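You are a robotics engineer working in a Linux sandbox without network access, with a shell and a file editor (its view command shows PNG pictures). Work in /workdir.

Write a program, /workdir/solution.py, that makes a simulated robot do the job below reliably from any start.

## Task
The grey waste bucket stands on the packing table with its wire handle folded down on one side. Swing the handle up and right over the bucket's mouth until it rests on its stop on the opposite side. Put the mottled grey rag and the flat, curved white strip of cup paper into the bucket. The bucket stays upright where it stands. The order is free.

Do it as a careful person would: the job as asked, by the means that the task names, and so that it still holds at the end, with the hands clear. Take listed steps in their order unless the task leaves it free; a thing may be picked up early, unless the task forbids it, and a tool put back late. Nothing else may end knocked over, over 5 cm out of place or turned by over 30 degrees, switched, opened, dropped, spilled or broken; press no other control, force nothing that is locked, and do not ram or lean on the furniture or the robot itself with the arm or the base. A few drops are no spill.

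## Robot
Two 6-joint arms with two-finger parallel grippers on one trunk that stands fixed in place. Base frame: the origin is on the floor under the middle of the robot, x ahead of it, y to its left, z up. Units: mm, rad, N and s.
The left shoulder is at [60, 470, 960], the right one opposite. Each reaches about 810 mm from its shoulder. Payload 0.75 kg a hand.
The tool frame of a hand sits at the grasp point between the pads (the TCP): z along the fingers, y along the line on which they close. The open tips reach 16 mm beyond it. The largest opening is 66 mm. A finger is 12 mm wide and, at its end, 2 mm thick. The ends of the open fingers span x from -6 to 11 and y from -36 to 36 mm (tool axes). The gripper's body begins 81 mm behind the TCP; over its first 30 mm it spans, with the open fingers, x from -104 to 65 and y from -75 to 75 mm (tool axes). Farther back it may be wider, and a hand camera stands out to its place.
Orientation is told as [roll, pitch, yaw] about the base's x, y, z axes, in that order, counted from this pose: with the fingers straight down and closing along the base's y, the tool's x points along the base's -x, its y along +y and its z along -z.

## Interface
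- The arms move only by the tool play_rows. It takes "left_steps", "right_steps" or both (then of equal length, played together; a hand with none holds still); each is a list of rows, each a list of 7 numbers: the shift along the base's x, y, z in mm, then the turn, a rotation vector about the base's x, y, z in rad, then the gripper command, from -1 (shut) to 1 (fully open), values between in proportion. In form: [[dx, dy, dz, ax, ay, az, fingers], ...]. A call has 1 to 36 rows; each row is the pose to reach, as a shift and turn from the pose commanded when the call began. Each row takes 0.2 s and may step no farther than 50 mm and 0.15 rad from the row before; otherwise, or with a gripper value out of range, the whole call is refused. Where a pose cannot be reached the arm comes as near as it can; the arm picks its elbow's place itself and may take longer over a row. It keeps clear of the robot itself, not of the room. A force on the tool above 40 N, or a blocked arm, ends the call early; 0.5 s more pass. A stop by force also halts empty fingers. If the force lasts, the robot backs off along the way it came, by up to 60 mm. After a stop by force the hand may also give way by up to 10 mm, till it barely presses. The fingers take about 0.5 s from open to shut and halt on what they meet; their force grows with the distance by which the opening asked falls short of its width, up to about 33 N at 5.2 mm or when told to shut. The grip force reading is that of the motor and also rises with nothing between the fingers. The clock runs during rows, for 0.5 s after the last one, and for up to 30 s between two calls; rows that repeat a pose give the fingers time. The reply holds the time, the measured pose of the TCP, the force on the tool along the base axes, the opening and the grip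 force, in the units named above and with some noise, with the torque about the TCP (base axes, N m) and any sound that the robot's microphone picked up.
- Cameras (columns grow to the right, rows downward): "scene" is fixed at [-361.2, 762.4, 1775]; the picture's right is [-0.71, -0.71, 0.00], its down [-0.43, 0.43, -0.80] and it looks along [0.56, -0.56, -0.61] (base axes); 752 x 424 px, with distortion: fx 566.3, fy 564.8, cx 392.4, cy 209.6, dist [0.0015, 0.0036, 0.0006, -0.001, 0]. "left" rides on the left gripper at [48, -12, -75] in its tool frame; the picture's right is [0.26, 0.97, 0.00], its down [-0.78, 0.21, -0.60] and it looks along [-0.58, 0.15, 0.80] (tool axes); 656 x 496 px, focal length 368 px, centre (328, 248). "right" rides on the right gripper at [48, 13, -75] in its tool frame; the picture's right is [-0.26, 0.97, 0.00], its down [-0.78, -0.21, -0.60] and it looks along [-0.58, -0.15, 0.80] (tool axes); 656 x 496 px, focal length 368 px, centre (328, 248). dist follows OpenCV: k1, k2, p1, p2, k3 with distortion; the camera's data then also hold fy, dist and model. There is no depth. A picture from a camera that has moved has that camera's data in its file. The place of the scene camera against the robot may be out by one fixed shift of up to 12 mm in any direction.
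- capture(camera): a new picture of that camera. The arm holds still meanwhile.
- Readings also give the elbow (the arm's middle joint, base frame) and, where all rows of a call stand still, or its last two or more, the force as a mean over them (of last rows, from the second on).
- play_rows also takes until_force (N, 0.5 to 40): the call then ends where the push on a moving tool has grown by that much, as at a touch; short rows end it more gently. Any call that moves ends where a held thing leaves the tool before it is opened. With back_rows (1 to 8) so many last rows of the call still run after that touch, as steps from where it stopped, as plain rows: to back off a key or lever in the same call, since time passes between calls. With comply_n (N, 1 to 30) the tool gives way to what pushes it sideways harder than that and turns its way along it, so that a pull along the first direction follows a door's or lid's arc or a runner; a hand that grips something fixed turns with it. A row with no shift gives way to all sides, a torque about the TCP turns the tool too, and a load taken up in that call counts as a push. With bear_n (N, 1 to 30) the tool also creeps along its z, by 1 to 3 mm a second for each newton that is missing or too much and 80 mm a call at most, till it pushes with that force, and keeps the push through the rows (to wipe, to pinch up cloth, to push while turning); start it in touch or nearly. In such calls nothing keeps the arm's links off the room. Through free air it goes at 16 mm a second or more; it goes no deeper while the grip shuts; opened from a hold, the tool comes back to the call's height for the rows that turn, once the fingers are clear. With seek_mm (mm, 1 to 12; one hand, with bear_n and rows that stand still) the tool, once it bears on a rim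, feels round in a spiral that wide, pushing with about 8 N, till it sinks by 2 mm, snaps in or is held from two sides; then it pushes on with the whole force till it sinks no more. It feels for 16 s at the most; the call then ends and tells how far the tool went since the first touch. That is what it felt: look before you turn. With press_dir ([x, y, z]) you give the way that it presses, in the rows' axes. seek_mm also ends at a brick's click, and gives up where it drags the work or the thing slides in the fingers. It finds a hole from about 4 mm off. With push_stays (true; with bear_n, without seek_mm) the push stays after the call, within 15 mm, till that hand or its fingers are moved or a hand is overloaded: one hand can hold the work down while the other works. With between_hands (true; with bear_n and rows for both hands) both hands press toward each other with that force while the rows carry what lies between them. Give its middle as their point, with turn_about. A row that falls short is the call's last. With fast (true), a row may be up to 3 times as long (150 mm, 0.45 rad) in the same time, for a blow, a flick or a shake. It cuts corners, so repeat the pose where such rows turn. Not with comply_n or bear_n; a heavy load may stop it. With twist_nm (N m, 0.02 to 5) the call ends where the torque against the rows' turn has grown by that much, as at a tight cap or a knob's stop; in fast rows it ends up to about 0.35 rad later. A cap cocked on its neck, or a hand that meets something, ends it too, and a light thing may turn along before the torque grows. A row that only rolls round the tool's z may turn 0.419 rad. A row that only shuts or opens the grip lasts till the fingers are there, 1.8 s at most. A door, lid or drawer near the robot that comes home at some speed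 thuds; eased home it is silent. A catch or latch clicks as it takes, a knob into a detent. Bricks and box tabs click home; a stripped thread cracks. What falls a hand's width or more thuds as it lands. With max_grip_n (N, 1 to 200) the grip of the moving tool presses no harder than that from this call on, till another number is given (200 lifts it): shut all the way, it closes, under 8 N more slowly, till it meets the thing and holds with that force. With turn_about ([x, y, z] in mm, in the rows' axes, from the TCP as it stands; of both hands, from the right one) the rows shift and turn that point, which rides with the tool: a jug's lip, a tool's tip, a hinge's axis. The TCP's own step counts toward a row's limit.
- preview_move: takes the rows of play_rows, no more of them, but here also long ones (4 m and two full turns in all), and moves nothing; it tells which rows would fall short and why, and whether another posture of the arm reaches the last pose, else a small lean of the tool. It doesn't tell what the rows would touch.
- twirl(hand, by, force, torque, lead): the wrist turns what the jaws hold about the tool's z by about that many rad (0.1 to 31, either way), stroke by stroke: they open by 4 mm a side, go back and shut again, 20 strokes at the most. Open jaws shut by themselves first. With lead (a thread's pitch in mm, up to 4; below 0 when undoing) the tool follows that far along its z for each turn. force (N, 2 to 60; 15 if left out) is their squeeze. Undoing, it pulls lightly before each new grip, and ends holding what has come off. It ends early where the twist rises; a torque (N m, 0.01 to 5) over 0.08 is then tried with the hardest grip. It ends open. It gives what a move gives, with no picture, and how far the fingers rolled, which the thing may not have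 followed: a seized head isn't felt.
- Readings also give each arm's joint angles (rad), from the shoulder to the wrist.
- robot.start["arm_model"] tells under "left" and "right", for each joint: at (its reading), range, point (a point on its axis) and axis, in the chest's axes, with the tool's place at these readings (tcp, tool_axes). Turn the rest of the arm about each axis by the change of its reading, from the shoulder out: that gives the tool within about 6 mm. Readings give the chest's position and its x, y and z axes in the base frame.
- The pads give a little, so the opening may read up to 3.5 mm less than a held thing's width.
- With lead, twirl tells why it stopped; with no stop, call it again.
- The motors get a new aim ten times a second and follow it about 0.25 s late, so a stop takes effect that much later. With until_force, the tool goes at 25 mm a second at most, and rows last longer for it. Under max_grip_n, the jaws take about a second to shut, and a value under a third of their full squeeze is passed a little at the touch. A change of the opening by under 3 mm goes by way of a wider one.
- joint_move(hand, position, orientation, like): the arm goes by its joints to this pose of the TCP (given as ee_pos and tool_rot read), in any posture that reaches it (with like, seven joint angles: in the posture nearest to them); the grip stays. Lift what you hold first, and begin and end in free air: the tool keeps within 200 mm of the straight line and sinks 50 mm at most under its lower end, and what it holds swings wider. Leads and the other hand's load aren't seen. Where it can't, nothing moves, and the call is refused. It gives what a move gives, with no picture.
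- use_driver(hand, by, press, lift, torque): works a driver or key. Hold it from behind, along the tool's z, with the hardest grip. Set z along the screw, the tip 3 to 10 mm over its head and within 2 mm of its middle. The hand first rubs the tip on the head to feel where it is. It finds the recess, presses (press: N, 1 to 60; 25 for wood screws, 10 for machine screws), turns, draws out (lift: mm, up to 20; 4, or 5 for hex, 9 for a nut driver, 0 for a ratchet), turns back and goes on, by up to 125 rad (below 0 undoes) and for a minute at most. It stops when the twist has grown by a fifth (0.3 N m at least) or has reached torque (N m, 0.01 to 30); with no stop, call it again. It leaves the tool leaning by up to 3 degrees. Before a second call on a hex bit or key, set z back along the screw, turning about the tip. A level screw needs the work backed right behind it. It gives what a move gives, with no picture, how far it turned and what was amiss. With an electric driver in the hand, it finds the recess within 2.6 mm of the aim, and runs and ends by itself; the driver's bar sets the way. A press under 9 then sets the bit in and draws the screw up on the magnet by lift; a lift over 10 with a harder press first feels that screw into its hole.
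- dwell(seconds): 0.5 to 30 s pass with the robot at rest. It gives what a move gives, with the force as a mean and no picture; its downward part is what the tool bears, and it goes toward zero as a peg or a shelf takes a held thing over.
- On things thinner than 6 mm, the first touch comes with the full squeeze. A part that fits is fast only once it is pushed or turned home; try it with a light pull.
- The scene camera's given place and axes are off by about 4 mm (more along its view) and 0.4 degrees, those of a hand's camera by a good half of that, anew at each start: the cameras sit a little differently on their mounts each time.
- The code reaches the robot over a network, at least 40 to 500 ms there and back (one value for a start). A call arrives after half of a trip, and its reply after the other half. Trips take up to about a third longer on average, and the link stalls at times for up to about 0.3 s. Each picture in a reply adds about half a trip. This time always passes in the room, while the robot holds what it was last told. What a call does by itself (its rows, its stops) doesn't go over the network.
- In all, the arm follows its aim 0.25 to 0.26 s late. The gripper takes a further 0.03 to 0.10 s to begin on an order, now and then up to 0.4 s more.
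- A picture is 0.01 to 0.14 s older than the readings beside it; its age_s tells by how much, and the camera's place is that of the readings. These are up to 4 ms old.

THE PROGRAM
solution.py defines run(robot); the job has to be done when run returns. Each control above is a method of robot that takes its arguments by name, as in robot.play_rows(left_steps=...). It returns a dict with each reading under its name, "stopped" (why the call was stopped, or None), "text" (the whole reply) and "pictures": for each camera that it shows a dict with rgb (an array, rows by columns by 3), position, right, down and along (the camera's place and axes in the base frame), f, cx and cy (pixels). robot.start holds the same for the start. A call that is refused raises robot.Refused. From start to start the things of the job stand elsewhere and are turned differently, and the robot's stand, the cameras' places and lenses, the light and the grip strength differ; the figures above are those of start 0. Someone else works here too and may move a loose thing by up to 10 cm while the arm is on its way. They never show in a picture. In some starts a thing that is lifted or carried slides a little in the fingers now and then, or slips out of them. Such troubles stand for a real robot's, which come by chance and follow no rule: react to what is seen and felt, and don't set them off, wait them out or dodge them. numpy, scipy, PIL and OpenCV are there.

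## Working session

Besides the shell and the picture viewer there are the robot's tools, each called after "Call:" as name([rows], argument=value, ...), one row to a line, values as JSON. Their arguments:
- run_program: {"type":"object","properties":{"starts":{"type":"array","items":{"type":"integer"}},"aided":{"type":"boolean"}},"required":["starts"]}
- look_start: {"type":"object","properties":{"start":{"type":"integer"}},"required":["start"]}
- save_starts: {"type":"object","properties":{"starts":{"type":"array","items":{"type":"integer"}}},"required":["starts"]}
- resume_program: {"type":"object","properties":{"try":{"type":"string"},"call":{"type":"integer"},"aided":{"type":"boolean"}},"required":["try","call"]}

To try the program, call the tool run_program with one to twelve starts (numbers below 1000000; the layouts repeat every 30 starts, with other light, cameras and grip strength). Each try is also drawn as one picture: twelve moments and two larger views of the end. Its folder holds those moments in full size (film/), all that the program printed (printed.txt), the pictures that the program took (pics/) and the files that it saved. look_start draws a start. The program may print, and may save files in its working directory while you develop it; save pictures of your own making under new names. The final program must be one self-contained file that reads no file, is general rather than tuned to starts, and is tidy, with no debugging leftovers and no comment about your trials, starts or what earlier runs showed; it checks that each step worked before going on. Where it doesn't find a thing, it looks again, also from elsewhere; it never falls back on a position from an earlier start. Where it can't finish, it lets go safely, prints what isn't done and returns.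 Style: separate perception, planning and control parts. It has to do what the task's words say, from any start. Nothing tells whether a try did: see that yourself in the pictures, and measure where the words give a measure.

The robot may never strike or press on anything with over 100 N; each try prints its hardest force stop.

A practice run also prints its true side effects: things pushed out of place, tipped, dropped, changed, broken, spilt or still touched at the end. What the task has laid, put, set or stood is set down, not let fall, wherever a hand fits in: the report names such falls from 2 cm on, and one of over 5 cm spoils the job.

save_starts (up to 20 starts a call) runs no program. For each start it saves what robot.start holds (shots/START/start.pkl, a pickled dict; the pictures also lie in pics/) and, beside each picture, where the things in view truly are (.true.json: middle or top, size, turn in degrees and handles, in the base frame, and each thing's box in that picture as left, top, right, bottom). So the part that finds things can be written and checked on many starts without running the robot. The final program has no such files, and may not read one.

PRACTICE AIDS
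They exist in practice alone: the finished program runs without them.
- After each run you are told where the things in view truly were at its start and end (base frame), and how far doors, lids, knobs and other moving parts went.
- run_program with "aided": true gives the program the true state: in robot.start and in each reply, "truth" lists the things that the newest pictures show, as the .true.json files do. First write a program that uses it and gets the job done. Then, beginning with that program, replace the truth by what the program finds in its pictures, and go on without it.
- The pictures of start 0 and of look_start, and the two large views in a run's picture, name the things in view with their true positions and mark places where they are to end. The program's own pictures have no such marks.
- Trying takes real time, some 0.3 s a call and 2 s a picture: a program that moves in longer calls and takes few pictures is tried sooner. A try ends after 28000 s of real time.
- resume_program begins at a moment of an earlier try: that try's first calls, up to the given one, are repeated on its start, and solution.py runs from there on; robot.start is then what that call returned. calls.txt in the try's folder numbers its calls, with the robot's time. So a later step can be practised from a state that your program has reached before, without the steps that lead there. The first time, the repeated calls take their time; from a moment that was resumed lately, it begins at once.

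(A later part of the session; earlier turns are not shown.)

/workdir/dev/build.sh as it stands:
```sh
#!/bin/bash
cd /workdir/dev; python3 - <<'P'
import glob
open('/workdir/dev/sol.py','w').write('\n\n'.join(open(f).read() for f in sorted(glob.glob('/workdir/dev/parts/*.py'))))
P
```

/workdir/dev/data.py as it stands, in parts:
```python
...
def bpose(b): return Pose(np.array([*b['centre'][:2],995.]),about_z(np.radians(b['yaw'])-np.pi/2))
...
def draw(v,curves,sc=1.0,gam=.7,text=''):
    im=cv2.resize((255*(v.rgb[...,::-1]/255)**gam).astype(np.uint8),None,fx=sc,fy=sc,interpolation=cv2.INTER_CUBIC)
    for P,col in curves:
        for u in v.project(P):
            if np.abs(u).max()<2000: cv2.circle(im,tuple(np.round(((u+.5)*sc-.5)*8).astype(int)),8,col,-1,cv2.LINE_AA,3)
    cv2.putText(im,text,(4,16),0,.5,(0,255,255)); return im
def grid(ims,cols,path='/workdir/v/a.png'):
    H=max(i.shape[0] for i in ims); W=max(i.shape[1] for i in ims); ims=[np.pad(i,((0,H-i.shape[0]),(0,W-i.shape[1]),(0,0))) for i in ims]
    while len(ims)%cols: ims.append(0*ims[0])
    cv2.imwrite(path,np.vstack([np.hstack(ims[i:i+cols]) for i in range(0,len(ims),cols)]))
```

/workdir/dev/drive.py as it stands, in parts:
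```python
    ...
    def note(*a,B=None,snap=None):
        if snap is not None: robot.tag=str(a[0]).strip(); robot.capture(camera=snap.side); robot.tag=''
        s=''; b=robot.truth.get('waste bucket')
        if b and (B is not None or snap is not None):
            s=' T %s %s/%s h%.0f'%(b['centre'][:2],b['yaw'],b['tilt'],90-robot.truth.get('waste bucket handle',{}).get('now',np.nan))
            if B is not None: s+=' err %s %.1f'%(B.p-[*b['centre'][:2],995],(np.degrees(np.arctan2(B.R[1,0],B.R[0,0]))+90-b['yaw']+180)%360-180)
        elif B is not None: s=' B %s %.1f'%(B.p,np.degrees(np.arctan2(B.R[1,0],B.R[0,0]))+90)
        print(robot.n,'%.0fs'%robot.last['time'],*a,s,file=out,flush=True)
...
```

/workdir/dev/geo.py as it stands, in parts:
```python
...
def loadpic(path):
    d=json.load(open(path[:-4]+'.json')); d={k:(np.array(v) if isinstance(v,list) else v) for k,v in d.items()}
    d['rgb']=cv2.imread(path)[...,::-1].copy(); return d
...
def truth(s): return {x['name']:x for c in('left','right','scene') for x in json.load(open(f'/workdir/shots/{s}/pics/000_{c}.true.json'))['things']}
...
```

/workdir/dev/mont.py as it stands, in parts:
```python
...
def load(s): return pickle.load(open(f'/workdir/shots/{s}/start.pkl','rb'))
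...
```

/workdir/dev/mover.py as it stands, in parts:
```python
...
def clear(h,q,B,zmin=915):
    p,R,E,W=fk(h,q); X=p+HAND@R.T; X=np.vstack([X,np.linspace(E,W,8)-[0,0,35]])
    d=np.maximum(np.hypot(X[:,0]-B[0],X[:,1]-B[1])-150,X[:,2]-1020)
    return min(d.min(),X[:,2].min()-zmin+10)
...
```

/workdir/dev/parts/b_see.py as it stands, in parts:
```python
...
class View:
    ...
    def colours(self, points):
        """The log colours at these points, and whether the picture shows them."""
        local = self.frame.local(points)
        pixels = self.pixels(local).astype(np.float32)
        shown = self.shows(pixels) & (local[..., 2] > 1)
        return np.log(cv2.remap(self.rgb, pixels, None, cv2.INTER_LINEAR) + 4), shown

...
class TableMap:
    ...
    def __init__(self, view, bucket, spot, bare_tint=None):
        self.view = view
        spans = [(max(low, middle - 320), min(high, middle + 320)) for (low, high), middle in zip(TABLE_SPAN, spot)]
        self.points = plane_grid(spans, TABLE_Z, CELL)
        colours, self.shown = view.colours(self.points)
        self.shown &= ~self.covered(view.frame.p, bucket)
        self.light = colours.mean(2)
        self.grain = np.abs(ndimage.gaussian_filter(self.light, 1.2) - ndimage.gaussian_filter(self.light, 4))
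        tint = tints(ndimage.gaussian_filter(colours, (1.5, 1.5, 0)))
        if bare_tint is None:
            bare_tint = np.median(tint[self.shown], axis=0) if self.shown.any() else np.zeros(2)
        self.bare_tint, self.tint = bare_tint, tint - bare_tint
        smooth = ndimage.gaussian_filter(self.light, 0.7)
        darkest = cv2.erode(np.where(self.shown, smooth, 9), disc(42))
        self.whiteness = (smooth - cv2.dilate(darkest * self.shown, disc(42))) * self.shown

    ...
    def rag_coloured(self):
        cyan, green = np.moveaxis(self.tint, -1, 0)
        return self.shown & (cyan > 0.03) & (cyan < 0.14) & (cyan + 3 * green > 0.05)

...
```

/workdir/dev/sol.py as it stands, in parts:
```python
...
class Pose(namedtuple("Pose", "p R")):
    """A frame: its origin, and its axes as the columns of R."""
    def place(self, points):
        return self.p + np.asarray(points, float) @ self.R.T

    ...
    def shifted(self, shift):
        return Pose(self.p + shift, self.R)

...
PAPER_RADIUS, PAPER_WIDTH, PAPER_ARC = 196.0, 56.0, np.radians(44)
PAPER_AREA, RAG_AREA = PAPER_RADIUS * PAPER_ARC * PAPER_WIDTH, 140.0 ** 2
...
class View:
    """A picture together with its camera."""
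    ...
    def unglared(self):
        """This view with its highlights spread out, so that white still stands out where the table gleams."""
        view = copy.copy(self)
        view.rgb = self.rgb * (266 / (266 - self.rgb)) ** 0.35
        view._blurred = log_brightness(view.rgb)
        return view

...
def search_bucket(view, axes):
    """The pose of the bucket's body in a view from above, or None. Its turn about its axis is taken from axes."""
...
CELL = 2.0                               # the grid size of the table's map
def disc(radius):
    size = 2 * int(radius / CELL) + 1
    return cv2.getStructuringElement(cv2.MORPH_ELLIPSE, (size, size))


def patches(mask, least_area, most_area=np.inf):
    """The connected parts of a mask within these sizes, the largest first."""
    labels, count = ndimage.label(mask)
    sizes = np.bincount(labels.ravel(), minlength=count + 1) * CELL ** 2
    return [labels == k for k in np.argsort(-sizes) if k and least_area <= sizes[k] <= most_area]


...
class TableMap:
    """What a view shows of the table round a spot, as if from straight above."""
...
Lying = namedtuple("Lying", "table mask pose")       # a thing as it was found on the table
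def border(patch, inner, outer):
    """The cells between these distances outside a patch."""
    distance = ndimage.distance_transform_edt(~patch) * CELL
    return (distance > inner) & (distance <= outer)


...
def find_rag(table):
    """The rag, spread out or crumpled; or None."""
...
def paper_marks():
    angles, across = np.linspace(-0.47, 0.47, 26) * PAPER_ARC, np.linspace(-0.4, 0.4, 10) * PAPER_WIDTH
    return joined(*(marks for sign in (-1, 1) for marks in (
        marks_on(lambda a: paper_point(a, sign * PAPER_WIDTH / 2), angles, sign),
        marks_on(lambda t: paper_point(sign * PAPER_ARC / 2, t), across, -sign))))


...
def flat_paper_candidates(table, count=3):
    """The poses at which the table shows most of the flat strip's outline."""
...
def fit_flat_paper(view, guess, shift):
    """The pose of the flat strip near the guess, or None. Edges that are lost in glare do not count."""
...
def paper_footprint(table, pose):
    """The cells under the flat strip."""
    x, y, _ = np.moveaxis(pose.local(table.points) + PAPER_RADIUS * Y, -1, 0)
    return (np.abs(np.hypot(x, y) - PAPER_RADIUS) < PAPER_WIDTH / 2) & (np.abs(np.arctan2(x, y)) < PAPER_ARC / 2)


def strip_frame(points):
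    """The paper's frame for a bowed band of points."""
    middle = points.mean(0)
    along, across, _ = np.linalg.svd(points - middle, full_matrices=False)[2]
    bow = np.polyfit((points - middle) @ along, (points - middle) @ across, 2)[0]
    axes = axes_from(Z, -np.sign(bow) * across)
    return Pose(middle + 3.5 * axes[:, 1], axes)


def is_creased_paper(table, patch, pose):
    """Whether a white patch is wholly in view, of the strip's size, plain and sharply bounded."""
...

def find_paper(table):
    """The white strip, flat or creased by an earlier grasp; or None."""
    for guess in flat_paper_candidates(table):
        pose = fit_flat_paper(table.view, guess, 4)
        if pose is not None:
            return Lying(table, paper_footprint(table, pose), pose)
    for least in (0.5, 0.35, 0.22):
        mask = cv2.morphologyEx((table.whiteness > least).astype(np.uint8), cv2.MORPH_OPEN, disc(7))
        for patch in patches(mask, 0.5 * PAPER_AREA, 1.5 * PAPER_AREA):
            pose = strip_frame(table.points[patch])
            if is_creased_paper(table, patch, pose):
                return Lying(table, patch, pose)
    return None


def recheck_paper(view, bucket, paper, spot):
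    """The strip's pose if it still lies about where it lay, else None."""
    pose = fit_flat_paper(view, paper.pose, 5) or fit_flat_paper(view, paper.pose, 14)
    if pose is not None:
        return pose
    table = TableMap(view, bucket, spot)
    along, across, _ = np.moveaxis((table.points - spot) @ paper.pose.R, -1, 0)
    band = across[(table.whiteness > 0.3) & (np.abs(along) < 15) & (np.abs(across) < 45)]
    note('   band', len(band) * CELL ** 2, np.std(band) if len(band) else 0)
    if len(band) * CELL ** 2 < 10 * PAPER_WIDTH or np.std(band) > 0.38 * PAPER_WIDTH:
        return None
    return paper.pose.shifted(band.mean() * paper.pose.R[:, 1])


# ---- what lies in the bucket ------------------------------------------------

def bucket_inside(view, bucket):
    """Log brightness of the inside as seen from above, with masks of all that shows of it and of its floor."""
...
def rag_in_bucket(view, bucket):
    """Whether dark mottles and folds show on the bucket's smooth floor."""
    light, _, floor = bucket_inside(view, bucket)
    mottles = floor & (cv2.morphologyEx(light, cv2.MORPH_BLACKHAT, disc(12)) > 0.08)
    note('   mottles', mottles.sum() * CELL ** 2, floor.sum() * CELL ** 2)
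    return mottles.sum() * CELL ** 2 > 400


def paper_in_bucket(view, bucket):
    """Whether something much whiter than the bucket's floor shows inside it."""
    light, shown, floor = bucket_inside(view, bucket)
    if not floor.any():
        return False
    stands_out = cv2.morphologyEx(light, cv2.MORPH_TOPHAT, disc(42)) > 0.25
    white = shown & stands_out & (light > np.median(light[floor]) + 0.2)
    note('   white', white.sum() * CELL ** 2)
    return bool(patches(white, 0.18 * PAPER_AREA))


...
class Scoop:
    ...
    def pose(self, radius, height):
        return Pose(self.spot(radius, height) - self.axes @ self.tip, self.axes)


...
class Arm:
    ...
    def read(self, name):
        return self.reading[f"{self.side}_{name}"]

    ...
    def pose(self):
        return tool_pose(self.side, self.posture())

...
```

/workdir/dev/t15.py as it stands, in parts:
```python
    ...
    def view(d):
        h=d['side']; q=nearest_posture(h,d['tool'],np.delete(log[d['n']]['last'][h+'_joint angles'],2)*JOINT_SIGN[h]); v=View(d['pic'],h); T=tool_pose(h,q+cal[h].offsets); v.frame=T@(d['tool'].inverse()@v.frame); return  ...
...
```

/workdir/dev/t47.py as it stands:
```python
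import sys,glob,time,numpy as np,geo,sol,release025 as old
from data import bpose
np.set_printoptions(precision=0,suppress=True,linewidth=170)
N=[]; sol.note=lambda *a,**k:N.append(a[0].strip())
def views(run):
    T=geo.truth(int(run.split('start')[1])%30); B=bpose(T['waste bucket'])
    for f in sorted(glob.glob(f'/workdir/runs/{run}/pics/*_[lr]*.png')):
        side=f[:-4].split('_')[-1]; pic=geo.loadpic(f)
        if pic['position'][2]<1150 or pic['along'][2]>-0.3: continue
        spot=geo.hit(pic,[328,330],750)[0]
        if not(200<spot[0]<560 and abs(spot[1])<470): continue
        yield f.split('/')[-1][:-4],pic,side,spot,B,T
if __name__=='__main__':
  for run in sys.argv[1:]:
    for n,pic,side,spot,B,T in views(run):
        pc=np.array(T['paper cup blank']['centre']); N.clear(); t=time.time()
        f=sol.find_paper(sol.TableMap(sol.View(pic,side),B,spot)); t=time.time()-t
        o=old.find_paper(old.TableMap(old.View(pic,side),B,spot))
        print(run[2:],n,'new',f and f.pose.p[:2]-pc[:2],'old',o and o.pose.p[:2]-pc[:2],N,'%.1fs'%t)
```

```bash
cd /workdir/dev; cat > t49.py <<'E'
import pickle,numpy as np
np.set_printoptions(precision=2,suppress=True,linewidth=170)
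R=pickle.load(open('t48.pkl','rb'))
for r in R:
    r['true']=np.linalg.norm(r['err'])<75 and abs((r['head']-r0+180)%360-180)<12 if (r0:=31) else 0
    L,U,sh=r['L'],r['U'],r['sh']
    r['span']=np.ptp(np.percentile(L[sh],[5,95])) if sh.sum()>20 else 9
    r['over']=np.percentile(U[sh],5)-np.median(r['Uo'][r['so']]) if sh.sum()>20 and r['so'].any() else -9
    r['lev']=np.exp(np.median(L[sh]))-12 if sh.any() else 0
print(np.percentile([r['head'] for r in R if r['old'] is not None and r['old']<10],[0,5,50,95,100]))
T=[r for r in R if r['true']]; F=[r for r in R if not r['true']]
print(len(T),len(F), 'old found',sum(r['old'] is not None for r in R if r['k']==0),'old agrees',sum(r['old'] is not None and r['old']<10 for r in R))
for k in('sup','raw','span','over','lev','shown','lost'):
    print(k,'T',np.percentile([r[k] for r in T],[0,2,10,50,90,98,100]),'F(sup>.5)',np.percentile([r[k] for r in F if r['sup']>.5],[0,2,10,50,90,98,100]))
f=lambda r:print(r['run'],r['n'],r['k'],r['err'].round(),'h%.0f sup %.2f raw %.2f span %.2f over %.2f lev %.0f shown %.2f lost %d'%(r['head'],r['sup'],r['raw'],r['span'],r['over'],r['lev'],r['shown'],r['lost']),r['old'] and round(r['old']))
print('false, high'); [f(r) for r in sorted(F,key=lambda r:-r['sup'])[:14]]
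print('false, plain'); [f(r) for r in sorted([r for r in F if r['over']>0 and r['sup']>.45],key=lambda r:-r['sup'])[:14]]
print('true, low'); [f(r) for r in sorted(T,key=lambda r:r['sup'])[:14]]
print('true, dull'); [f(r) for r in sorted(T,key=lambda r:r['over'])[:10]]
E
python3 t49.py
```

```text
[27.12 28.7  31.78 35.06 37.37]
201 1713 old found 148 old agrees 145
sup T [0.34 0.48 0.81 0.98 0.99 0.99 1.  ] F(sup>.5) [0.5  0.5  0.51 0.54 0.62 0.72 0.75]
raw T [0.09 0.34 0.63 0.85 0.94 0.96 0.97] F(sup>.5) [0.23 0.41 0.46 0.51 0.59 0.66 0.7 ]
span T [0.   0.   0.   0.03 0.13 1.16 1.39] F(sup>.5) [0.01 0.15 0.41 0.76 1.18 1.57 1.97]
over T [-0.92 -0.73  0.53  0.9   1.09  1.17  1.28] F(sup>.5) [-1.39 -0.93 -0.54  0.05  0.62  0.79  0.95]
lev T [ 98.72 191.23 217.16 238.9  254.71 254.74 254.78] F(sup>.5) [ 43.24  81.31 103.89 140.48 214.69 250.64 254.75]
shown T [0.38 0.39 0.56 1.   1.   1.   1.  ] F(sup>.5) [0.23 0.38 0.54 0.94 1.   1.   1.  ]
lost T [0. 0. 0. 0. 0. 3. 7.] F(sup>.5) [ 0.  0.  0.  0.  0.  7. 14.]
false, high
026_start321 012_right 2 [ 1. 53.] h129 sup 0.75 raw 0.70 span 0.43 over 0.71 lev 233 shown 0.30 lost 0 None
026_start325 092_left 2 [-61.  40.] h49 sup 0.73 raw 0.60 span 0.01 over 0.95 lev 244 shown 0.44 lost 0 None
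014_start126 009_right 1 [-67. -11.] h139 sup 0.73 raw 0.58 span 0.02 over 0.94 lev 255 shown 0.35 lost 7 None
020_start306 009_right 2 [-62.  -4.] h136 sup 0.72 raw 0.67 span 0.15 over 0.67 lev 248 shown 0.39 lost 0 None
026_start326 012_right 2 [255. 133.] h100 sup 0.70 raw 0.65 span 1.01 over -0.54 lev 122 shown 0.50 lost 0 None
019_start51 012_right 0 [257. 101.] h71 sup 0.68 raw 0.66 span 1.14 over -0.34 lev 106 shown 1.00 lost 0 None
008_start42 017_right 1 [305.  54.] h77 sup 0.67 raw 0.66 span 1.15 over -0.44 lev 104 shown 1.00 lost 0 None
019_start51 012_right 1 [179. 116.] h90 sup 0.67 raw 0.67 span 1.20 over -0.38 lev 99 shown 0.80 lost 0 None
016_start131 009_right 2 [50. 85.] h-168 sup 0.67 raw 0.62 span 0.93 over -0.24 lev 138 shown 0.41 lost 0 None
016_start132 009_right 1 [308.  53.] h77 sup 0.64 raw 0.63 span 0.96 over -0.33 lev 134 shown 1.00 lost 0 None
026_start327 052_left 1 [227.   4.] h80 sup 0.64 raw 0.61 span 0.45 over 0.61 lev 103 shown 0.59 lost 0 225
020_start308 005_left 2 [ 276. -636.] h-143 sup 0.64 raw 0.59 span 0.68 over 0.23 lev 168 shown 1.00 lost 0 None
016_start131 081_left 0 [  -2. -249.] h164 sup 0.63 raw 0.49 span 1.23 over -0.81 lev 201 shown 0.42 lost 0 None
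026_start320 005_left 1 [ 11. -39.] h19 sup 0.63 raw 0.49 span 0.41 over -0.06 lev 254 shown 0.99 lost 3 None
false, plain
026_start321 012_right 2 [ 1. 53.] h129 sup 0.75 raw 0.70 span 0.43 over 0.71 lev 233 shown 0.30 lost 0 None
026_start325 092_left 2 [-61.  40.] h49 sup 0.73 raw 0.60 span 0.01 over 0.95 lev 244 shown 0.44 lost 0 None
014_start126 009_right 1 [-67. -11.] h139 sup 0.73 raw 0.58 span 0.02 over 0.94 lev 255 shown 0.35 lost 7 None
020_start306 009_right 2 [-62.  -4.] h136 sup 0.72 raw 0.67 span 0.15 over 0.67 lev 248 shown 0.39 lost 0 None
026_start327 052_left 1 [227.   4.] h80 sup 0.64 raw 0.61 span 0.45 over 0.61 lev 103 shown 0.59 lost 0 225
020_start308 005_left 2 [ 276. -636.] h-143 sup 0.64 raw 0.59 span 0.68 over 0.23 lev 168 shown 1.00 lost 0 None
019_start59 012_right 2 [37. 49.] h146 sup 0.62 raw 0.59 span 0.48 over 0.36 lev 229 shown 0.53 lost 0 None
019_start57 002_left 0 [ 140. -617.] h5 sup 0.61 raw 0.60 span 0.50 over 0.72 lev 152 shown 1.00 lost 0 None
026_start327 127_left 1 [215.  24.] h84 sup 0.60 raw 0.58 span 0.64 over 0.33 lev 100 shown 0.87 lost 0 None
008_start42 004_left 0 [ 238. -620.] h22 sup 0.60 raw 0.59 span 0.53 over 0.67 lev 158 shown 1.00 lost 0 None
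026_start329 135_right 0 [ 160. -530.] h-135 sup 0.60 raw 0.58 span 0.31 over 0.79 lev 190 shown 0.44 lost 0 None
026_start327 002_left 0 [ 144. -616.] h4 sup 0.59 raw 0.58 span 0.49 over 0.68 lev 163 shown 1.00 lost 0 None
016_start133 056_right 0 [ 322. -671.] h57 sup 0.59 raw 0.56 span 0.98 over 0.09 lev 193 shown 0.92 lost 0 None
026_start329 105_right 1 [ 161. -528.] h-131 sup 0.59 raw 0.59 span 0.29 over 0.79 lev 192 shown 0.45 lost 0 None
true, low
020_start304 011_right 0 [ 2. 19.] h30 sup 0.34 raw 0.22 span 1.16 over -0.52 lev 99 shown 1.00 lost 0 None
020_start309 005_left 2 [  2. -69.] h20 sup 0.44 raw 0.40 span 0.59 over -0.07 lev 212 shown 0.77 lost 0 None
019_start50 011_right 0 [-13.  38.] h30 sup 0.46 raw 0.41 span 1.39 over -0.88 lev 216 shown 1.00 lost 0 None
026_start320 011_right 1 [-9. 45.] h30 sup 0.47 raw 0.42 span 1.30 over -0.92 lev 230 shown 1.00 lost 0 None
014_start129 005_left 2 [  8. -72.] h19 sup 0.48 raw 0.34 span 0.43 over -0.06 lev 251 shown 0.86 lost 0 None
021_start311 012_right 0 [ -2. -28.] h21 sup 0.56 raw 0.51 span 0.98 over -0.45 lev 217 shown 0.86 lost 0 None
019_start50 005_left 1 [ 14. -38.] h19 sup 0.58 raw 0.55 span 0.55 over -0.05 lev 240 shown 1.00 lost 0 None
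020_start303 011_right 0 [ 28. -17.] h32 sup 0.62 raw 0.60 span 1.08 over -0.53 lev 237 shown 1.00 lost 0 None
019_start55 005_left 0 [-31.  -6.] h31 sup 0.66 raw 0.58 span 1.18 over -0.81 lev 234 shown 1.00 lost 0 None
026_start325 005_left 0 [-27.  -5.] h31 sup 0.67 raw 0.60 span 1.13 over -0.78 lev 251 shown 1.00 lost 0 None
020_start307 011_right 0 [ 3. -7.] h31 sup 0.69 raw 0.58 span 0.95 over -0.70 lev 255 shown 1.00 lost 0 None
014_start127 011_right 0 [ 7. -6.] h32 sup 0.71 raw 0.66 span 1.18 over -0.73 lev 246 shown 1.00 lost 0 None
019_start51 051_right 0 [ 1. 27.] h31 sup 0.71 raw 0.70 span 0.13 over 0.83 lev 227 shown 1.00 lost 0 1
026_start321 049_right 0 [-1. 22.] h30 sup 0.73 raw 0.61 span 0.21 over 0.52 lev 243 shown 1.00 lost 0 1
true, dull
026_start320 011_right 1 [-9. 45.] h30 sup 0.47 raw 0.42 span 1.30 over -0.92 lev 230 shown 1.00 lost 0 None
019_start50 011_right 0 [-13.  38.] h30 sup 0.46 raw 0.41 span 1.39 over -0.88 lev 216 shown 1.00 lost 0 None
019_start55 005_left 0 [-31.  -6.] h31 sup 0.66 raw 0.58 span 1.18 over -0.81 lev 234 shown 1.00 lost 0 None
026_start325 005_left 0 [-27.  -5.] h31 sup 0.67 raw 0.60 span 1.13 over -0.78 lev 251 shown 1.00 lost 0 None
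014_start127 011_right 0 [ 7. -6.] h32 sup 0.71 raw 0.66 span 1.18 over -0.73 lev 246 shown 1.00 lost 0 None
020_start307 011_right 0 [ 3. -7.] h31 sup 0.69 raw 0.58 span 0.95 over -0.70 lev 255 shown 1.00 lost 0 None
020_start304 049_right 0 [-38.  -1.] h33 sup 0.73 raw 0.66 span 0.97 over -0.63 lev 248 shown 1.00 lost 0 None
014_start124 049_right 0 [-40.   7.] h33 sup 0.75 raw 0.64 span 0.92 over -0.56 lev 251 shown 1.00 lost 3 None
016_start124 049_right 0 [-40.   8.] h34 sup 0.73 raw 0.63 span 0.91 over -0.55 lev 250 shown 1.00 lost 3 None
020_start303 011_right 0 [ 28. -17.] h32 sup 0.62 raw 0.60 span 1.08 over -0.53 lev 237 shown 1.00 lost 0 None
```

```bash
cd /workdir/dev; python3 - <<'E'
p='parts/b_see.py'; s=open(p).read()
s=s.replace('''        pose = fit_flat_paper(table.view, guess, 4)
        if pose is not None:
            return Lying(table, paper_footprint(table, pose), pose)
''','''        pose = fit_flat_paper(table.view, guess, 4)
        if pose is not None and is_blank_paper(table, paper_footprint(table, pose) & table.shown):
            return Lying(table, paper_footprint(table, pose), pose)
''')
s=s.replace('''def strip_frame(points):''','''def is_blank_paper(table, patch):
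    """Whether a patch holds most of a strip, is evenly bright, and is brighter than its surroundings."""
    inside, around = ndimage.binary_erosion(patch, iterations=3), border(patch, 4, 8) & table.shown
    if inside.sum() * CELL ** 2 < 0.42 * PAPER_AREA:
        return False
    dim, bright = np.percentile(table.light[inside], [5, 95])
    return bright - dim < 0.35 and bright > np.median(table.light[around])


def strip_frame(points):''')
open(p,'w').write(s)
E
bash build.sh
cat > t50.py <<'E'
from t47 import *
from sol import *
import pickle,os
from multiprocessing import Pool
def go(run):
    out=[]
    for n,pic,side,spot,B,T in views(run):
        rc=np.array(T['cotton rag']['centre'],float); v=View(pic,side); tb=TableMap(v,B,spot)
        near=np.linalg.norm(tb.points[...,:2]-rc[:2],axis=-1)<70
        f=find_rag(tb)
        d=dict(run=run,n=n,shown=(tb.shown&near).sum()*4/(np.pi*70**2),found=None if f is None else f.pose.p[:2]-rc[:2])
        if f:
            inside,around=ndimage.binary_erosion(f.mask,iterations=3),border(f.mask,11,22)&tb.shown
            bare=(np.abs(tb.tint[...,0])<0.025)&(tb.grain<0.03)
            d.update(area=f.mask.sum()*4/RAG_AREA,bare=bare[around].mean(),grain=np.median(tb.grain[inside]),skew=skew((tb.light-ndimage.gaussian_filter(tb.light,4))[inside]),pale=np.median(tb.light[inside])-np.median(tb.light[around]),lev=np.exp(np.median(tb.light[inside])),cyan=np.median(tb.tint[...,0][inside]))
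        out.append(d)
    return out
if __name__=='__main__':
    runs=[r for r in sorted(os.listdir('/workdir/runs')) if r[:3] in('008','009','011','012','013','014','016','017','018','019','020','021','026')]
    with Pool(2) as p: R=sum(p.map(go,runs,1),[])
    pickle.dump(R,open('t50.pkl','wb')); print(len(R))
    np.set_printoptions(precision=3)
    T=[r for r in R if r['found'] is not None and np.linalg.norm(r['found'])<90]
    print(len(T),'false',[(r['run'],r['n'],r['found'].round()) for r in R if r['found'] is not None and np.linalg.norm(r['found'])>=90])
    for k in 'area bare grain skew pale lev cyan'.split(): print(k,np.percentile([r[k] for r in T],[0,2,10,50,90,98,100]))
    print('missed',[(r['run'][1:3]+r['run'][9:],r['n'],round(r['shown'],2)) for r in R if r['found'] is None and r['shown']>0.8 and int(r['n'][:3])<62])
E
time OMP_NUM_THREADS=1 OPENBLAS_NUM_THREADS=1 python3 t50.py
```

```text
879
92 false [('018_start140', '053_right', array([33., 98.])), ('018_start141', '048_right', array([ 18., 120.])), ('018_start141', '051_right', array([ 21., 108.])), ('018_start142', '053_right', array([63., 77.])), ('018_start142', '078_left', array([ 347., -124.])), ('019_start59', '054_left', array([207., 661.])), ('019_start59', '097_left', array([209., 665.]))]
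area [0.258 0.31  0.795 1.002 1.053 1.105 1.158]
bare [0.316 0.348 0.516 0.632 0.814 0.868 0.908]
grain [0.033 0.034 0.04  0.044 0.047 0.057 0.068]
skew [-2.099 -1.686 -1.558 -1.321 -1.013 -0.551 -0.324]
pale [0.136 0.162 0.234 0.305 0.358 0.441 0.837]
lev [ 79.457 107.561 117.821 134.787 151.268 159.671 168.58 ]
cyan [0.045 0.051 0.059 0.065 0.069 0.073 0.073]
missed [('092', '005_left', np.float64(0.83)), ('1162', '005_left', np.float64(0.83)), ('16134', '005_left', np.float64(1.0)), ('21314', '040_left', np.float64(0.84)), ('21316', '012_right', np.float64(0.86))]
real	0m33.679s
user	1m2.091s
sys	0m1.909s
```

```bash
cd /workdir/dev; grep -n "no room\|pick " ../runs/019_start59/o.txt; python3 - <<'E'
from t47 import *
from data import *
import sol
ims=[]
for run,k in [('019_start59','054_left'),('018_start142','078_left'),('016_start134','005_left'),('021_start314','040_left'),('021_start316','012_right'),('009_start2','005_left')]:
    for n,pic,side,spot,B,T in views(run):
        if n==k:
            v=View(pic,side); tb=TableMap(v,B,spot); f=find_rag(tb)
            ims.append(draw(v,[(tb.points[f.mask][::6],(0,0,255))] if f else [(np.array([T['cotton rag']['centre']],float),(0,255,0))],0.75,1,run+k))
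grid(ims,3)
E
```

```text
38:42 82s no room [437.3 378.  750. ] 
39:46 92s pick rag [ 249.3 -270.6  750. ] [ 283.8 -246.2  766. ] [ 0.  0. -1.] [-0.7  0.7  0. ] 
57:77 153s pick paper strip [278.4 250.8 753.1] [279.7 248.6 769.1] [ 0.  0. -1.] [0.8 0.5 0. ] 
```

View /workdir/v/a.png

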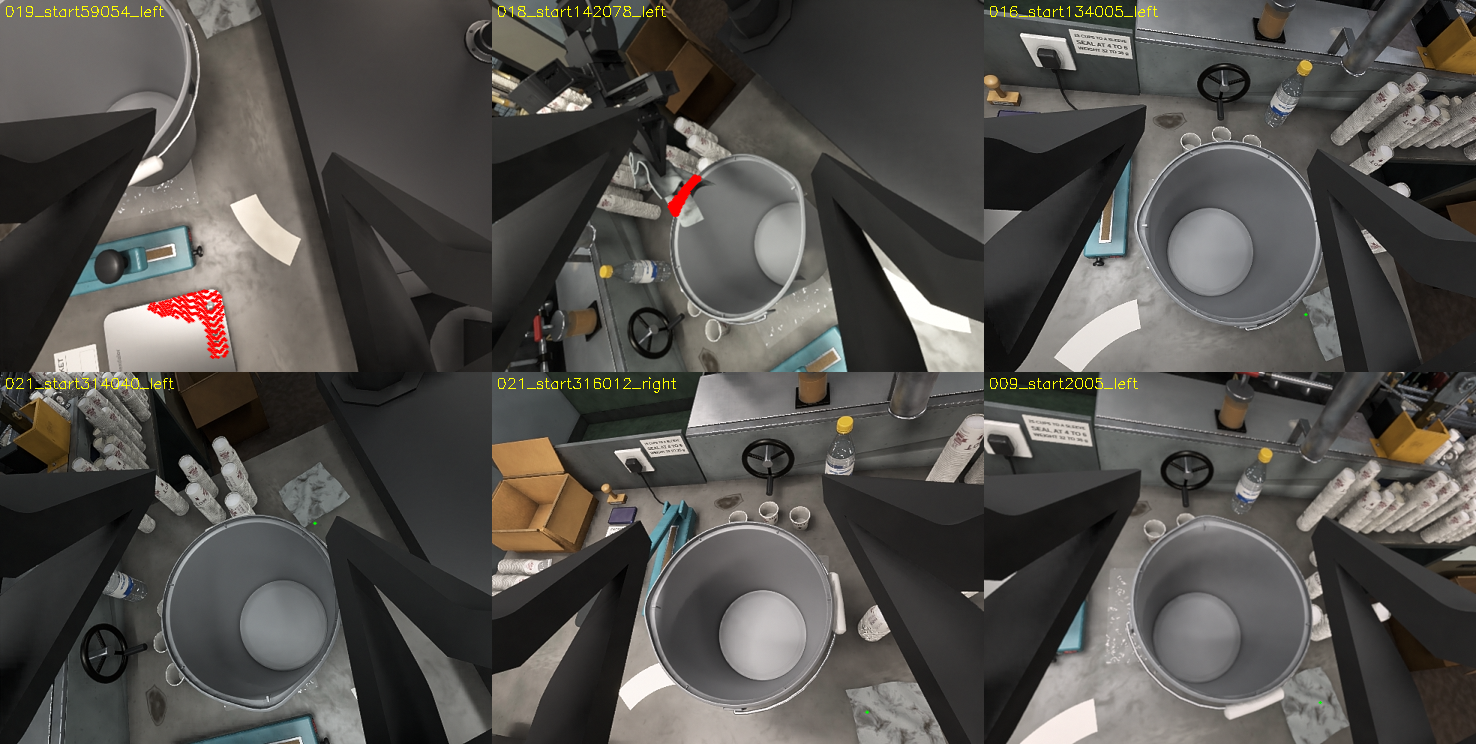

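```bash
cd /workdir/dev; python3 - <<'E'
import pickle
for r in pickle.load(open('t50.pkl','rb')):
    if r['run']=='019_start59' and r['found'] is not None: print({k:(round(v,3) if isinstance(v,float) or hasattr(v,'ndim') and v.ndim==0 else v) for k,v in r.items()})
p='parts/b_see.py'; s=open(p).read()
s=s.replace('''        self.light = colours.mean(2)
        self.grain''','''        self.light = colours.mean(2)
        self.glaring = ndimage.maximum_filter(colours.max(2), 5) > np.log(245)      # there, tints mean nothing
        self.grain''')
s=s.replace("return self.shown & (cyan > 0.03)","return self.shown & ~self.glaring & (cyan > 0.03)")
open(p,'w').write(s)
E
bash build.sh; OMP_NUM_THREADS=1 OPENBLAS_NUM_THREADS=1 python3 t50.py
```

```text
{'run': '019_start59', 'n': '054_left', 'shown': np.float64(0.0), 'found': array([206.61096873, 660.57991012]), 'area': np.float64(0.398), 'bare': np.float64(0.419), 'grain': np.float32(0.042), 'skew': np.float32(-3.32), 'pale': np.float32(0.426), 'lev': np.float32(256.481), 'cyan': np.float32(0.079)}
{'run': '019_start59', 'n': '058_right', 'shown': np.float64(0.998), 'found': array([-23.03604154,  10.67305717]), 'area': np.float64(1.002), 'bare': np.float64(0.764), 'grain': np.float32(0.045), 'skew': np.float32(-1.015), 'pale': np.float32(0.258), 'lev': np.float32(119.894), 'cyan': np.float32(0.063)}
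{'run': '019_start59', 'n': '097_left', 'shown': np.float64(0.0), 'found': array([208.75585284, 665.0230389 ]), 'area': np.float64(0.366), 'bare': np.float64(0.447), 'grain': np.float32(0.048), 'skew': np.float32(-2.867), 'pale': np.float32(0.439), 'lev': np.float32(257.119), 'cyan': np.float32(0.079)}
879
92 false [('018_start140', '053_right', array([33., 98.])), ('018_start141', '048_right', array([ 18., 120.])), ('018_start141', '051_right', array([ 21., 108.])), ('018_start142', '053_right', array([63., 77.])), ('018_start142', '078_left', array([ 347., -124.]))]
area [0.258 0.31  0.795 1.002 1.053 1.105 1.158]
bare [0.316 0.348 0.516 0.632 0.814 0.868 0.908]
grain [0.033 0.034 0.04  0.044 0.047 0.057 0.068]
skew [-2.099 -1.686 -1.558 -1.321 -1.013 -0.551 -0.324]
pale [0.136 0.162 0.234 0.305 0.358 0.441 0.837]
lev [ 79.457 107.561 117.821 134.787 151.268 159.671 168.58 ]
cyan [0.045 0.051 0.059 0.065 0.069 0.073 0.073]
missed [('092', '005_left', np.float64(0.83)), ('1162', '005_left', np.float64(0.83)), ('16134', '005_left', np.float64(1.0)), ('21314', '040_left', np.float64(0.84)), ('21316', '012_right', np.float64(0.86))]
```

```bash
cd /workdir/dev; cat > t51.py <<'E'
from t47 import *
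from sol import *
import pickle,os
from multiprocessing import Pool
def go(run):
    out=[]; T=geo.truth(int(run.split('start')[1])%30); B=bpose(T['waste bucket'])
    fs=sorted(glob.glob(f'/workdir/runs/{run}/pics/*_[lr]*.png'))
    for f in fs[8:]:
        side=f[:-4].split('_')[-1]; pic=geo.loadpic(f)
        if pic['position'][2]<1250 or pic['along'][2]>-0.3: continue
        d=B.p-pic['position']
        if np.linalg.norm(geo.hit(pic,[328,320],995)[0]-B.p)>70 or np.linalg.norm(d)>475: continue
        v=View(pic,side); body=search_bucket(v,B.R)
        if body is None: continue
        out.append(dict(run=run,f=f,side=side,p=body.p,R=body.R,last=f==fs[-1]))
    return out
if __name__=='__main__':
    runs=[r for r in sorted(os.listdir('/workdir/runs')) if r[:3] in('011','012','013','014','016','017','018','019','020','021','025','026')]
    with Pool(2) as p: R=sum(p.map(go,runs,1),[])
    pickle.dump(R,open('t51.pkl','wb')); print(len(R))
E
time OMP_NUM_THREADS=1 OPENBLAS_NUM_THREADS=1 python3 t51.py
cat > t52.py <<'E'
from t47 import *
from sol import *
import pickle
def area(v,body,a,b):
    light,shown,floor=bucket_inside(v,body)
    white=shown&(cv2.morphologyEx(light,cv2.MORPH_TOPHAT,disc(42))>a)&(light>np.median(light[floor])+b)
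    P=patches(white,0); return (P[0].sum()*4/PAPER_AREA if P else 0),np.exp(np.median(light[floor]))
R=pickle.load(open('t51.pkl','rb'))
for r in R:
    v=View(geo.loadpic(r['f']),r['side']); body=Pose(r['p'],r['R'])
    r['raw'],r['lev']=area(v,body,.25,.2); r['u']=[area(v.unglared(),body,*ab)[0] for ab in((.25,.2),(.35,.3),(.45,.4))]; r['rag']=rag_in_bucket(v,body)
np.set_printoptions(precision=2)
for name,S in(('last',[r for r in R if r['last']]),('other',[r for r in R if not r['last']])):
    print(name,len(S),'floor',np.percentile([r['lev'] for r in S],[0,50,90,100]))
    S=sorted(S,key=lambda r:r['raw']+r['u'][1],reverse=name=='other')
    for r in S[:12]: print(' ',r['run'],r['f'][-13:-4],'raw %.2f'%r['raw'],np.array(r['u']),'floor %.0f'%r['lev'],r['rag'])
E
python3 t52.py
```

```text
206
last 68 floor [ 92.93 145.46 168.45 195.96]
  012_start73 231_right raw 0.01 [0.66 0.36 0.01] floor 179 True
  021_start311 /239_left raw 0.37 [0.4  0.37 0.33] floor 131 True
  026_start321 /128_left raw 0.46 [0.52 0.5  0.47] floor 168 True
  013_start105 /127_left raw 0.50 [0.55 0.52 0.49] floor 150 True
  018_start141 /244_left raw 0.50 [0.57 0.51 0.45] floor 142 True
  020_start303 /126_left raw 0.51 [0.55 0.52 0.49] floor 144 True
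  019_start50 131_right raw 0.52 [0.59 0.5  0.43] floor 131 True
  020_start307 /128_left raw 0.51 [0.78 0.53 0.5 ] floor 155 True
  011_start62 140_right raw 0.46 [0.63 0.59 0.55] floor 196 True
  016_start133 /130_left raw 0.51 [0.57 0.54 0.52] floor 162 True
  014_start128 133_right raw 0.52 [0.6  0.56 0.52] floor 163 True
  011_start63 /131_left raw 0.54 [0.59 0.55 0.52] floor 147 True
other 138 floor [ 95.17 152.09 192.77 221.26]
  016_start133 /092_left raw 0.29 [0.61 0.36 0.05] floor 157 True
  020_start308 091_right raw 0.21 [0.61 0.32 0.06] floor 161 True
  021_start312 /089_left raw 0.30 [0.55 0.09 0.  ] floor 117 True
  012_start73 164_right raw 0.02 [0.64 0.32 0.  ] floor 175 True
  012_start73 209_right raw 0.04 [0.63 0.3  0.  ] floor 170 True
  012_start73 187_right raw 0.03 [0.62 0.27 0.  ] floor 167 True
  012_start73 130_right raw 0.03 [0.62 0.26 0.  ] floor 168 True
  014_start126 132_right raw 0.06 [0.48 0.23 0.  ] floor 167 True
  011_start62 102_right raw 0.00 [0.51 0.29 0.11] floor 193 True
  020_start306 /095_left raw 0.09 [0.5  0.18 0.  ] floor 157 True
  014_start128 093_right raw 0.09 [0.41 0.14 0.  ] floor 156 True
  019_start56 /093_left raw 0.10 [0.22 0.08 0.03] floor 122 True
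real	1m48.819s
user	3m16.559s
sys	0m13.863s
```

```bash
cd /workdir/dev; sed -i "s/key=lambda r:r\['raw'\]+r\['u'\]\[1\]/key=lambda r:r['u'][2]/; s/((.25,.2),(.35,.3),(.45,.4))/((.35,.3),(.45,.4),(.5,.45),(.6,.55))/; s/S\[:12\]/S[:7]/" t52.py; python3 t52.py
```

```text
last 68 floor [ 92.93 145.46 168.45 195.96]
  012_start73 231_right raw 0.01 [0.36 0.01 0.   0.  ] floor 179 True
  021_start311 /239_left raw 0.37 [0.37 0.33 0.32 0.27] floor 131 True
  019_start50 131_right raw 0.52 [0.5  0.43 0.38 0.23] floor 131 True
  018_start141 /244_left raw 0.50 [0.51 0.45 0.43 0.36] floor 142 True
  026_start321 /128_left raw 0.46 [0.5  0.47 0.46 0.42] floor 168 True
  020_start303 /126_left raw 0.51 [0.52 0.49 0.47 0.44] floor 144 True
  013_start105 /127_left raw 0.50 [0.52 0.49 0.47 0.44] floor 150 True
other 138 floor [ 95.17 152.09 192.77 221.26]
  011_start62 102_right raw 0.00 [0.29 0.11 0.01 0.  ] floor 193 True
  011_start62 /054_left raw 0.00 [0 0 0 0] floor 179 False
  011_start63 /094_left raw 0.00 [0.02 0.   0.   0.  ] floor 155 True
  011_start77 /097_left raw 0.00 [0. 0. 0. 0.] floor 156 True
  011_start84 /096_left raw 0.02 [0.02 0.   0.   0.  ] floor 141 True
  012_start65 /055_left raw 0.00 [0 0 0 0] floor 132 False
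  012_start65 059_right raw 0.00 [0 0 0 0] floor 145 False
```

```bash
cd /workdir/dev; python3 - <<'E'
p='parts/b_see.py'; s=open(p).read()
old=s[s.index('    band = across[(table.whiteness'):s.index('# ---- what lies in the bucket')]
new='''    near = table.shown & (np.abs(along) < 15) & (np.abs(across) < 45)
    band = across[near & (table.whiteness > 0.3)]
    note('   band', len(band) * CELL ** 2, np.std(band) if len(band) else 0)
    if len(band) * CELL ** 2 > 10 * PAPER_WIDTH and np.std(band) < 0.38 * PAPER_WIDTH:
        return paper.pose.shifted(band.mean() * paper.pose.R[:, 1])
    return paper.pose if table.glaring[near].sum() > 0.6 * near.sum() else None


'''
s=s.replace(old,new)
s=s.replace('''    """The strip's pose if it still lies about where it lay, else None."""''','''    """The strip's pose if it still lies about where it lay, or if glare hides that spot; else None."""''')
old=s[s.index('def paper_in_bucket'):]
new='''def paper_in_bucket(view, bucket):
    """Whether something much whiter than the bucket's floor and the rag shows inside it."""
    light, shown, floor = bucket_inside(view.unglared(), bucket)
    if not floor.any():
        return False
    stands_out = cv2.morphologyEx(light, cv2.MORPH_TOPHAT, disc(42)) > 0.5
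    white = shown & stands_out & (light > np.median(light[floor]) + 0.45)
    note('   white', white.sum() * CELL ** 2)
    return bool(patches(white, 0.15 * PAPER_AREA))
'''
s=s.replace(old,new)
open(p,'w').write(s)
E
bash build.sh
cat > t53.py <<'E'
from t47 import *
from sol import *
import pickle,os
from multiprocessing import Pool
def go(run):
    out=[]
    for n,pic,side,spot,B,T in views(run):
        pc=np.array(T['paper cup blank']['centre']); f=sol.find_paper(TableMap(View(pic,side),B,spot)); o=old.find_paper(old.TableMap(old.View(pic,side),B,spot))
        h=lambda f:None if f is None else (*(f.pose.p[:2]-pc[:2]).round(),round(np.degrees(np.arctan2(f.pose.R[1,1],f.pose.R[0,1]))))
        out.append((run,n,h(f),h(o)))
    return out
if __name__=='__main__':
    runs=[r for r in sorted(os.listdir('/workdir/runs')) if r[:3] in('011','012','013','017','018','019','020','025','026')]
    with Pool(2) as p: R=sum(p.map(go,runs,1),[])
    pickle.dump(R,open('t53.pkl','wb'))
    ok=lambda h:h is not None and np.hypot(*h[:2])<75 and abs(h[2]-31)<10
    print(len(R),'new ok',sum(ok(r[2]) for r in R),'old ok',sum(ok(r[3]) for r in R))
    for r in R:
        if (r[2] and not ok(r[2])) or (r[3] and not ok(r[3])) or (ok(r[3]) and not r[2]): print(r[0],r[1],r[2] and np.array(r[2]),r[3] and np.array(r[3]))
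E
time OMP_NUM_THREADS=1 OPENBLAS_NUM_THREADS=1 python3 t53.py
```

```text
550 new ok 130 old ok 119
012_start65 137_left [ 64. -22.  17.] [ 64. -22.  17.]
012_start65 139_left [ 68. -11.  18.] [ 69. -10.  17.]
012_start65 141_left [ 61. -13.  18.] [ 61. -13.  18.]
012_start73 172_left None [-9. -2. 37.]
012_start73 194_left None [-10.  -2.  37.]
012_start73 216_left None [-10.  -1.  37.]
012_start88 160_left None [18. 21. 31.]
012_start88 204_left None [16. 19. 30.]
013_start105 009_right None [220. 101.  90.]
018_start141 127_left [120.   8.  29.] [120.   8.  29.]
018_start141 130_left [113.  25.  28.] [113.  25.  28.]
018_start141 208_left [120.   8.  29.] [120.   8.  29.]
020_start309 068_right [-116. -342.  179.] [-116. -342.  179.]
025_start309 057_right [-116. -345.  179.] [-116. -345.  179.]
real	5m26.028s
user	10m4.061s
sys	0m25.335s
```

```bash
cd /workdir/dev; python3 - <<'E'
from t47 import *
from data import *
import sol
ims=[]
for run,k in [('012_start73','172_left'),('012_start88','160_left'),('020_start309','068_right')]:
    for n,pic,side,spot,B,T in views(run):
        if n==k:
            v=View(pic,side); tb=TableMap(v,B,spot); f=old.find_paper(old.TableMap(old.View(pic,side),B,spot)); N.clear(); g=sol.find_paper(tb); print(N,f.mask.sum()*4/PAPER_AREA)
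            for c in flat_paper_candidates(tb):
                p=sol.fit_flat_paper(v,c,4)
                if p is not None:
                    patch=paper_footprint(tb,p)&tb.shown; ins=ndimage.binary_erosion(patch,iterations=3); print(ins.sum()*4/PAPER_AREA,np.ptp(np.percentile(tb.light[ins],[5,95])))
            ims.append(draw(v,[(f.pose.place(paper_marks().points),(0,0,255))],0.8,1,run+k))
grid(ims,3)
E
```

```text
['flat 0.34 lost 9', 'flat 0.25 lost 11', 'flat 0.42 lost 5'] 0.726067971897495
['flat 0.28 lost 5', 'flat 0.21 lost 0', 'flat 0.21 lost 3'] 0.5072984718682497
['flat 0.56 lost 0', 'flat 0.40 lost 0', 'flat 0.35 lost 0'] 0.7407791530274442
```

View /workdir/v/a.png

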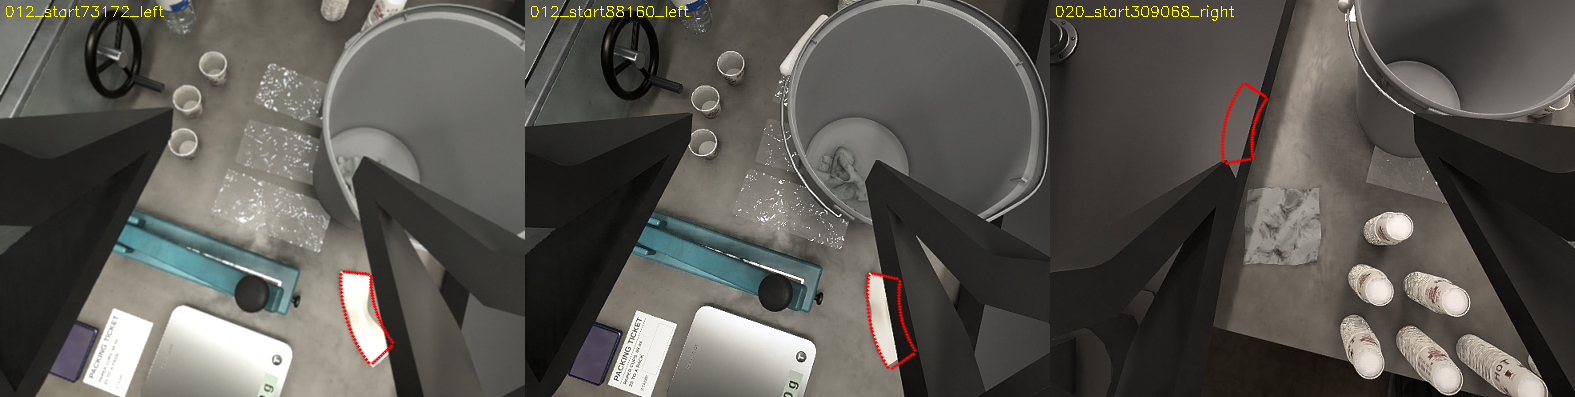

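```bash
cd /workdir/dev; python3 - <<'E'
p='parts/b_see.py'; s=open(p).read()
old=s[s.index('def find_paper(table):'):s.index('def recheck_paper(')]
new='''def find_paper(table):
    """The white strip, flat or creased by an earlier grasp; or None."""
    masks = (cv2.morphologyEx((table.whiteness > least).astype(np.uint8), cv2.MORPH_OPEN, disc(7))
             for least in (0.5, 0.35, 0.22))
    found = [(patch, strip_frame(table.points[patch]))
             for mask in masks for patch in patches(mask, 0.5 * PAPER_AREA, 1.5 * PAPER_AREA)]
    for guess in flat_paper_candidates(table) + [pose for _, pose in found]:
        pose = fit_flat_paper(table.view, guess, 6)
        if pose is not None and is_blank_paper(table, paper_footprint(table, pose) & table.shown):
            return Lying(table, paper_footprint(table, pose), pose)
    for patch, pose in found:
        if is_creased_paper(table, patch, pose):
            return Lying(table, patch, pose)
    return None


'''
s=s.replace(old,new)
s=s.replace('''    inside, around = ndimage.binary_erosion(patch, iterations=3), border(patch, 4, 8)
    return (145 < length < 185 and 35 < width < 80 and table.shown[around].mean() > 0.9
            and np.std((table.light - ndimage.gaussian_filter(table.light, 1.5))[inside]) < 0.02
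            and np.median(table.light[inside]) > np.percentile(table.light[around], 80) + 0.25)
''','''    inside, around = ndimage.binary_erosion(patch, iterations=3), border(patch, 4, 8)
    least_light = max(np.percentile(table.light[around], 80) + 0.25, np.median(table.light[table.shown]))
    return (145 < length < 185 and 35 < width < 80 and table.shown[around].mean() > 0.9
            and np.std((table.light - ndimage.gaussian_filter(table.light, 1.5))[inside]) < 0.02
            and np.median(table.light[inside]) > least_light)
''')
open(p,'w').write(s)
E
bash build.sh; sed -i "s/('011','012','013','017','018','019','020','025','026')/('012','013','025','009','014')/" t53.py; time OMP_NUM_THREADS=1 OPENBLAS_NUM_THREADS=1 python3 t53.py; awk 'length>120' sol.py | grep -v "note("
```

```text
246 new ok 66 old ok 66
012_start65 137_left [ 64. -22.  17.] [ 64. -22.  17.]
012_start65 139_left [ 68. -11.  18.] [ 69. -10.  17.]
012_start65 141_left [ 61. -13.  18.] [ 61. -13.  18.]
012_start88 160_left None [18. 21. 31.]
012_start88 204_left None [16. 19. 30.]
013_start105 009_right None [220. 101.  90.]
025_start309 057_right [-116. -345.  179.] [-116. -345.  179.]
    edges = (dx + 1j * dy) / (size + 1e-6) * np.tanh(size / 0.06) ** 2 * ndimage.binary_erosion(table.shown, iterations=2)
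real	3m1.111s
user	5m32.519s
sys	0m12.173s
```

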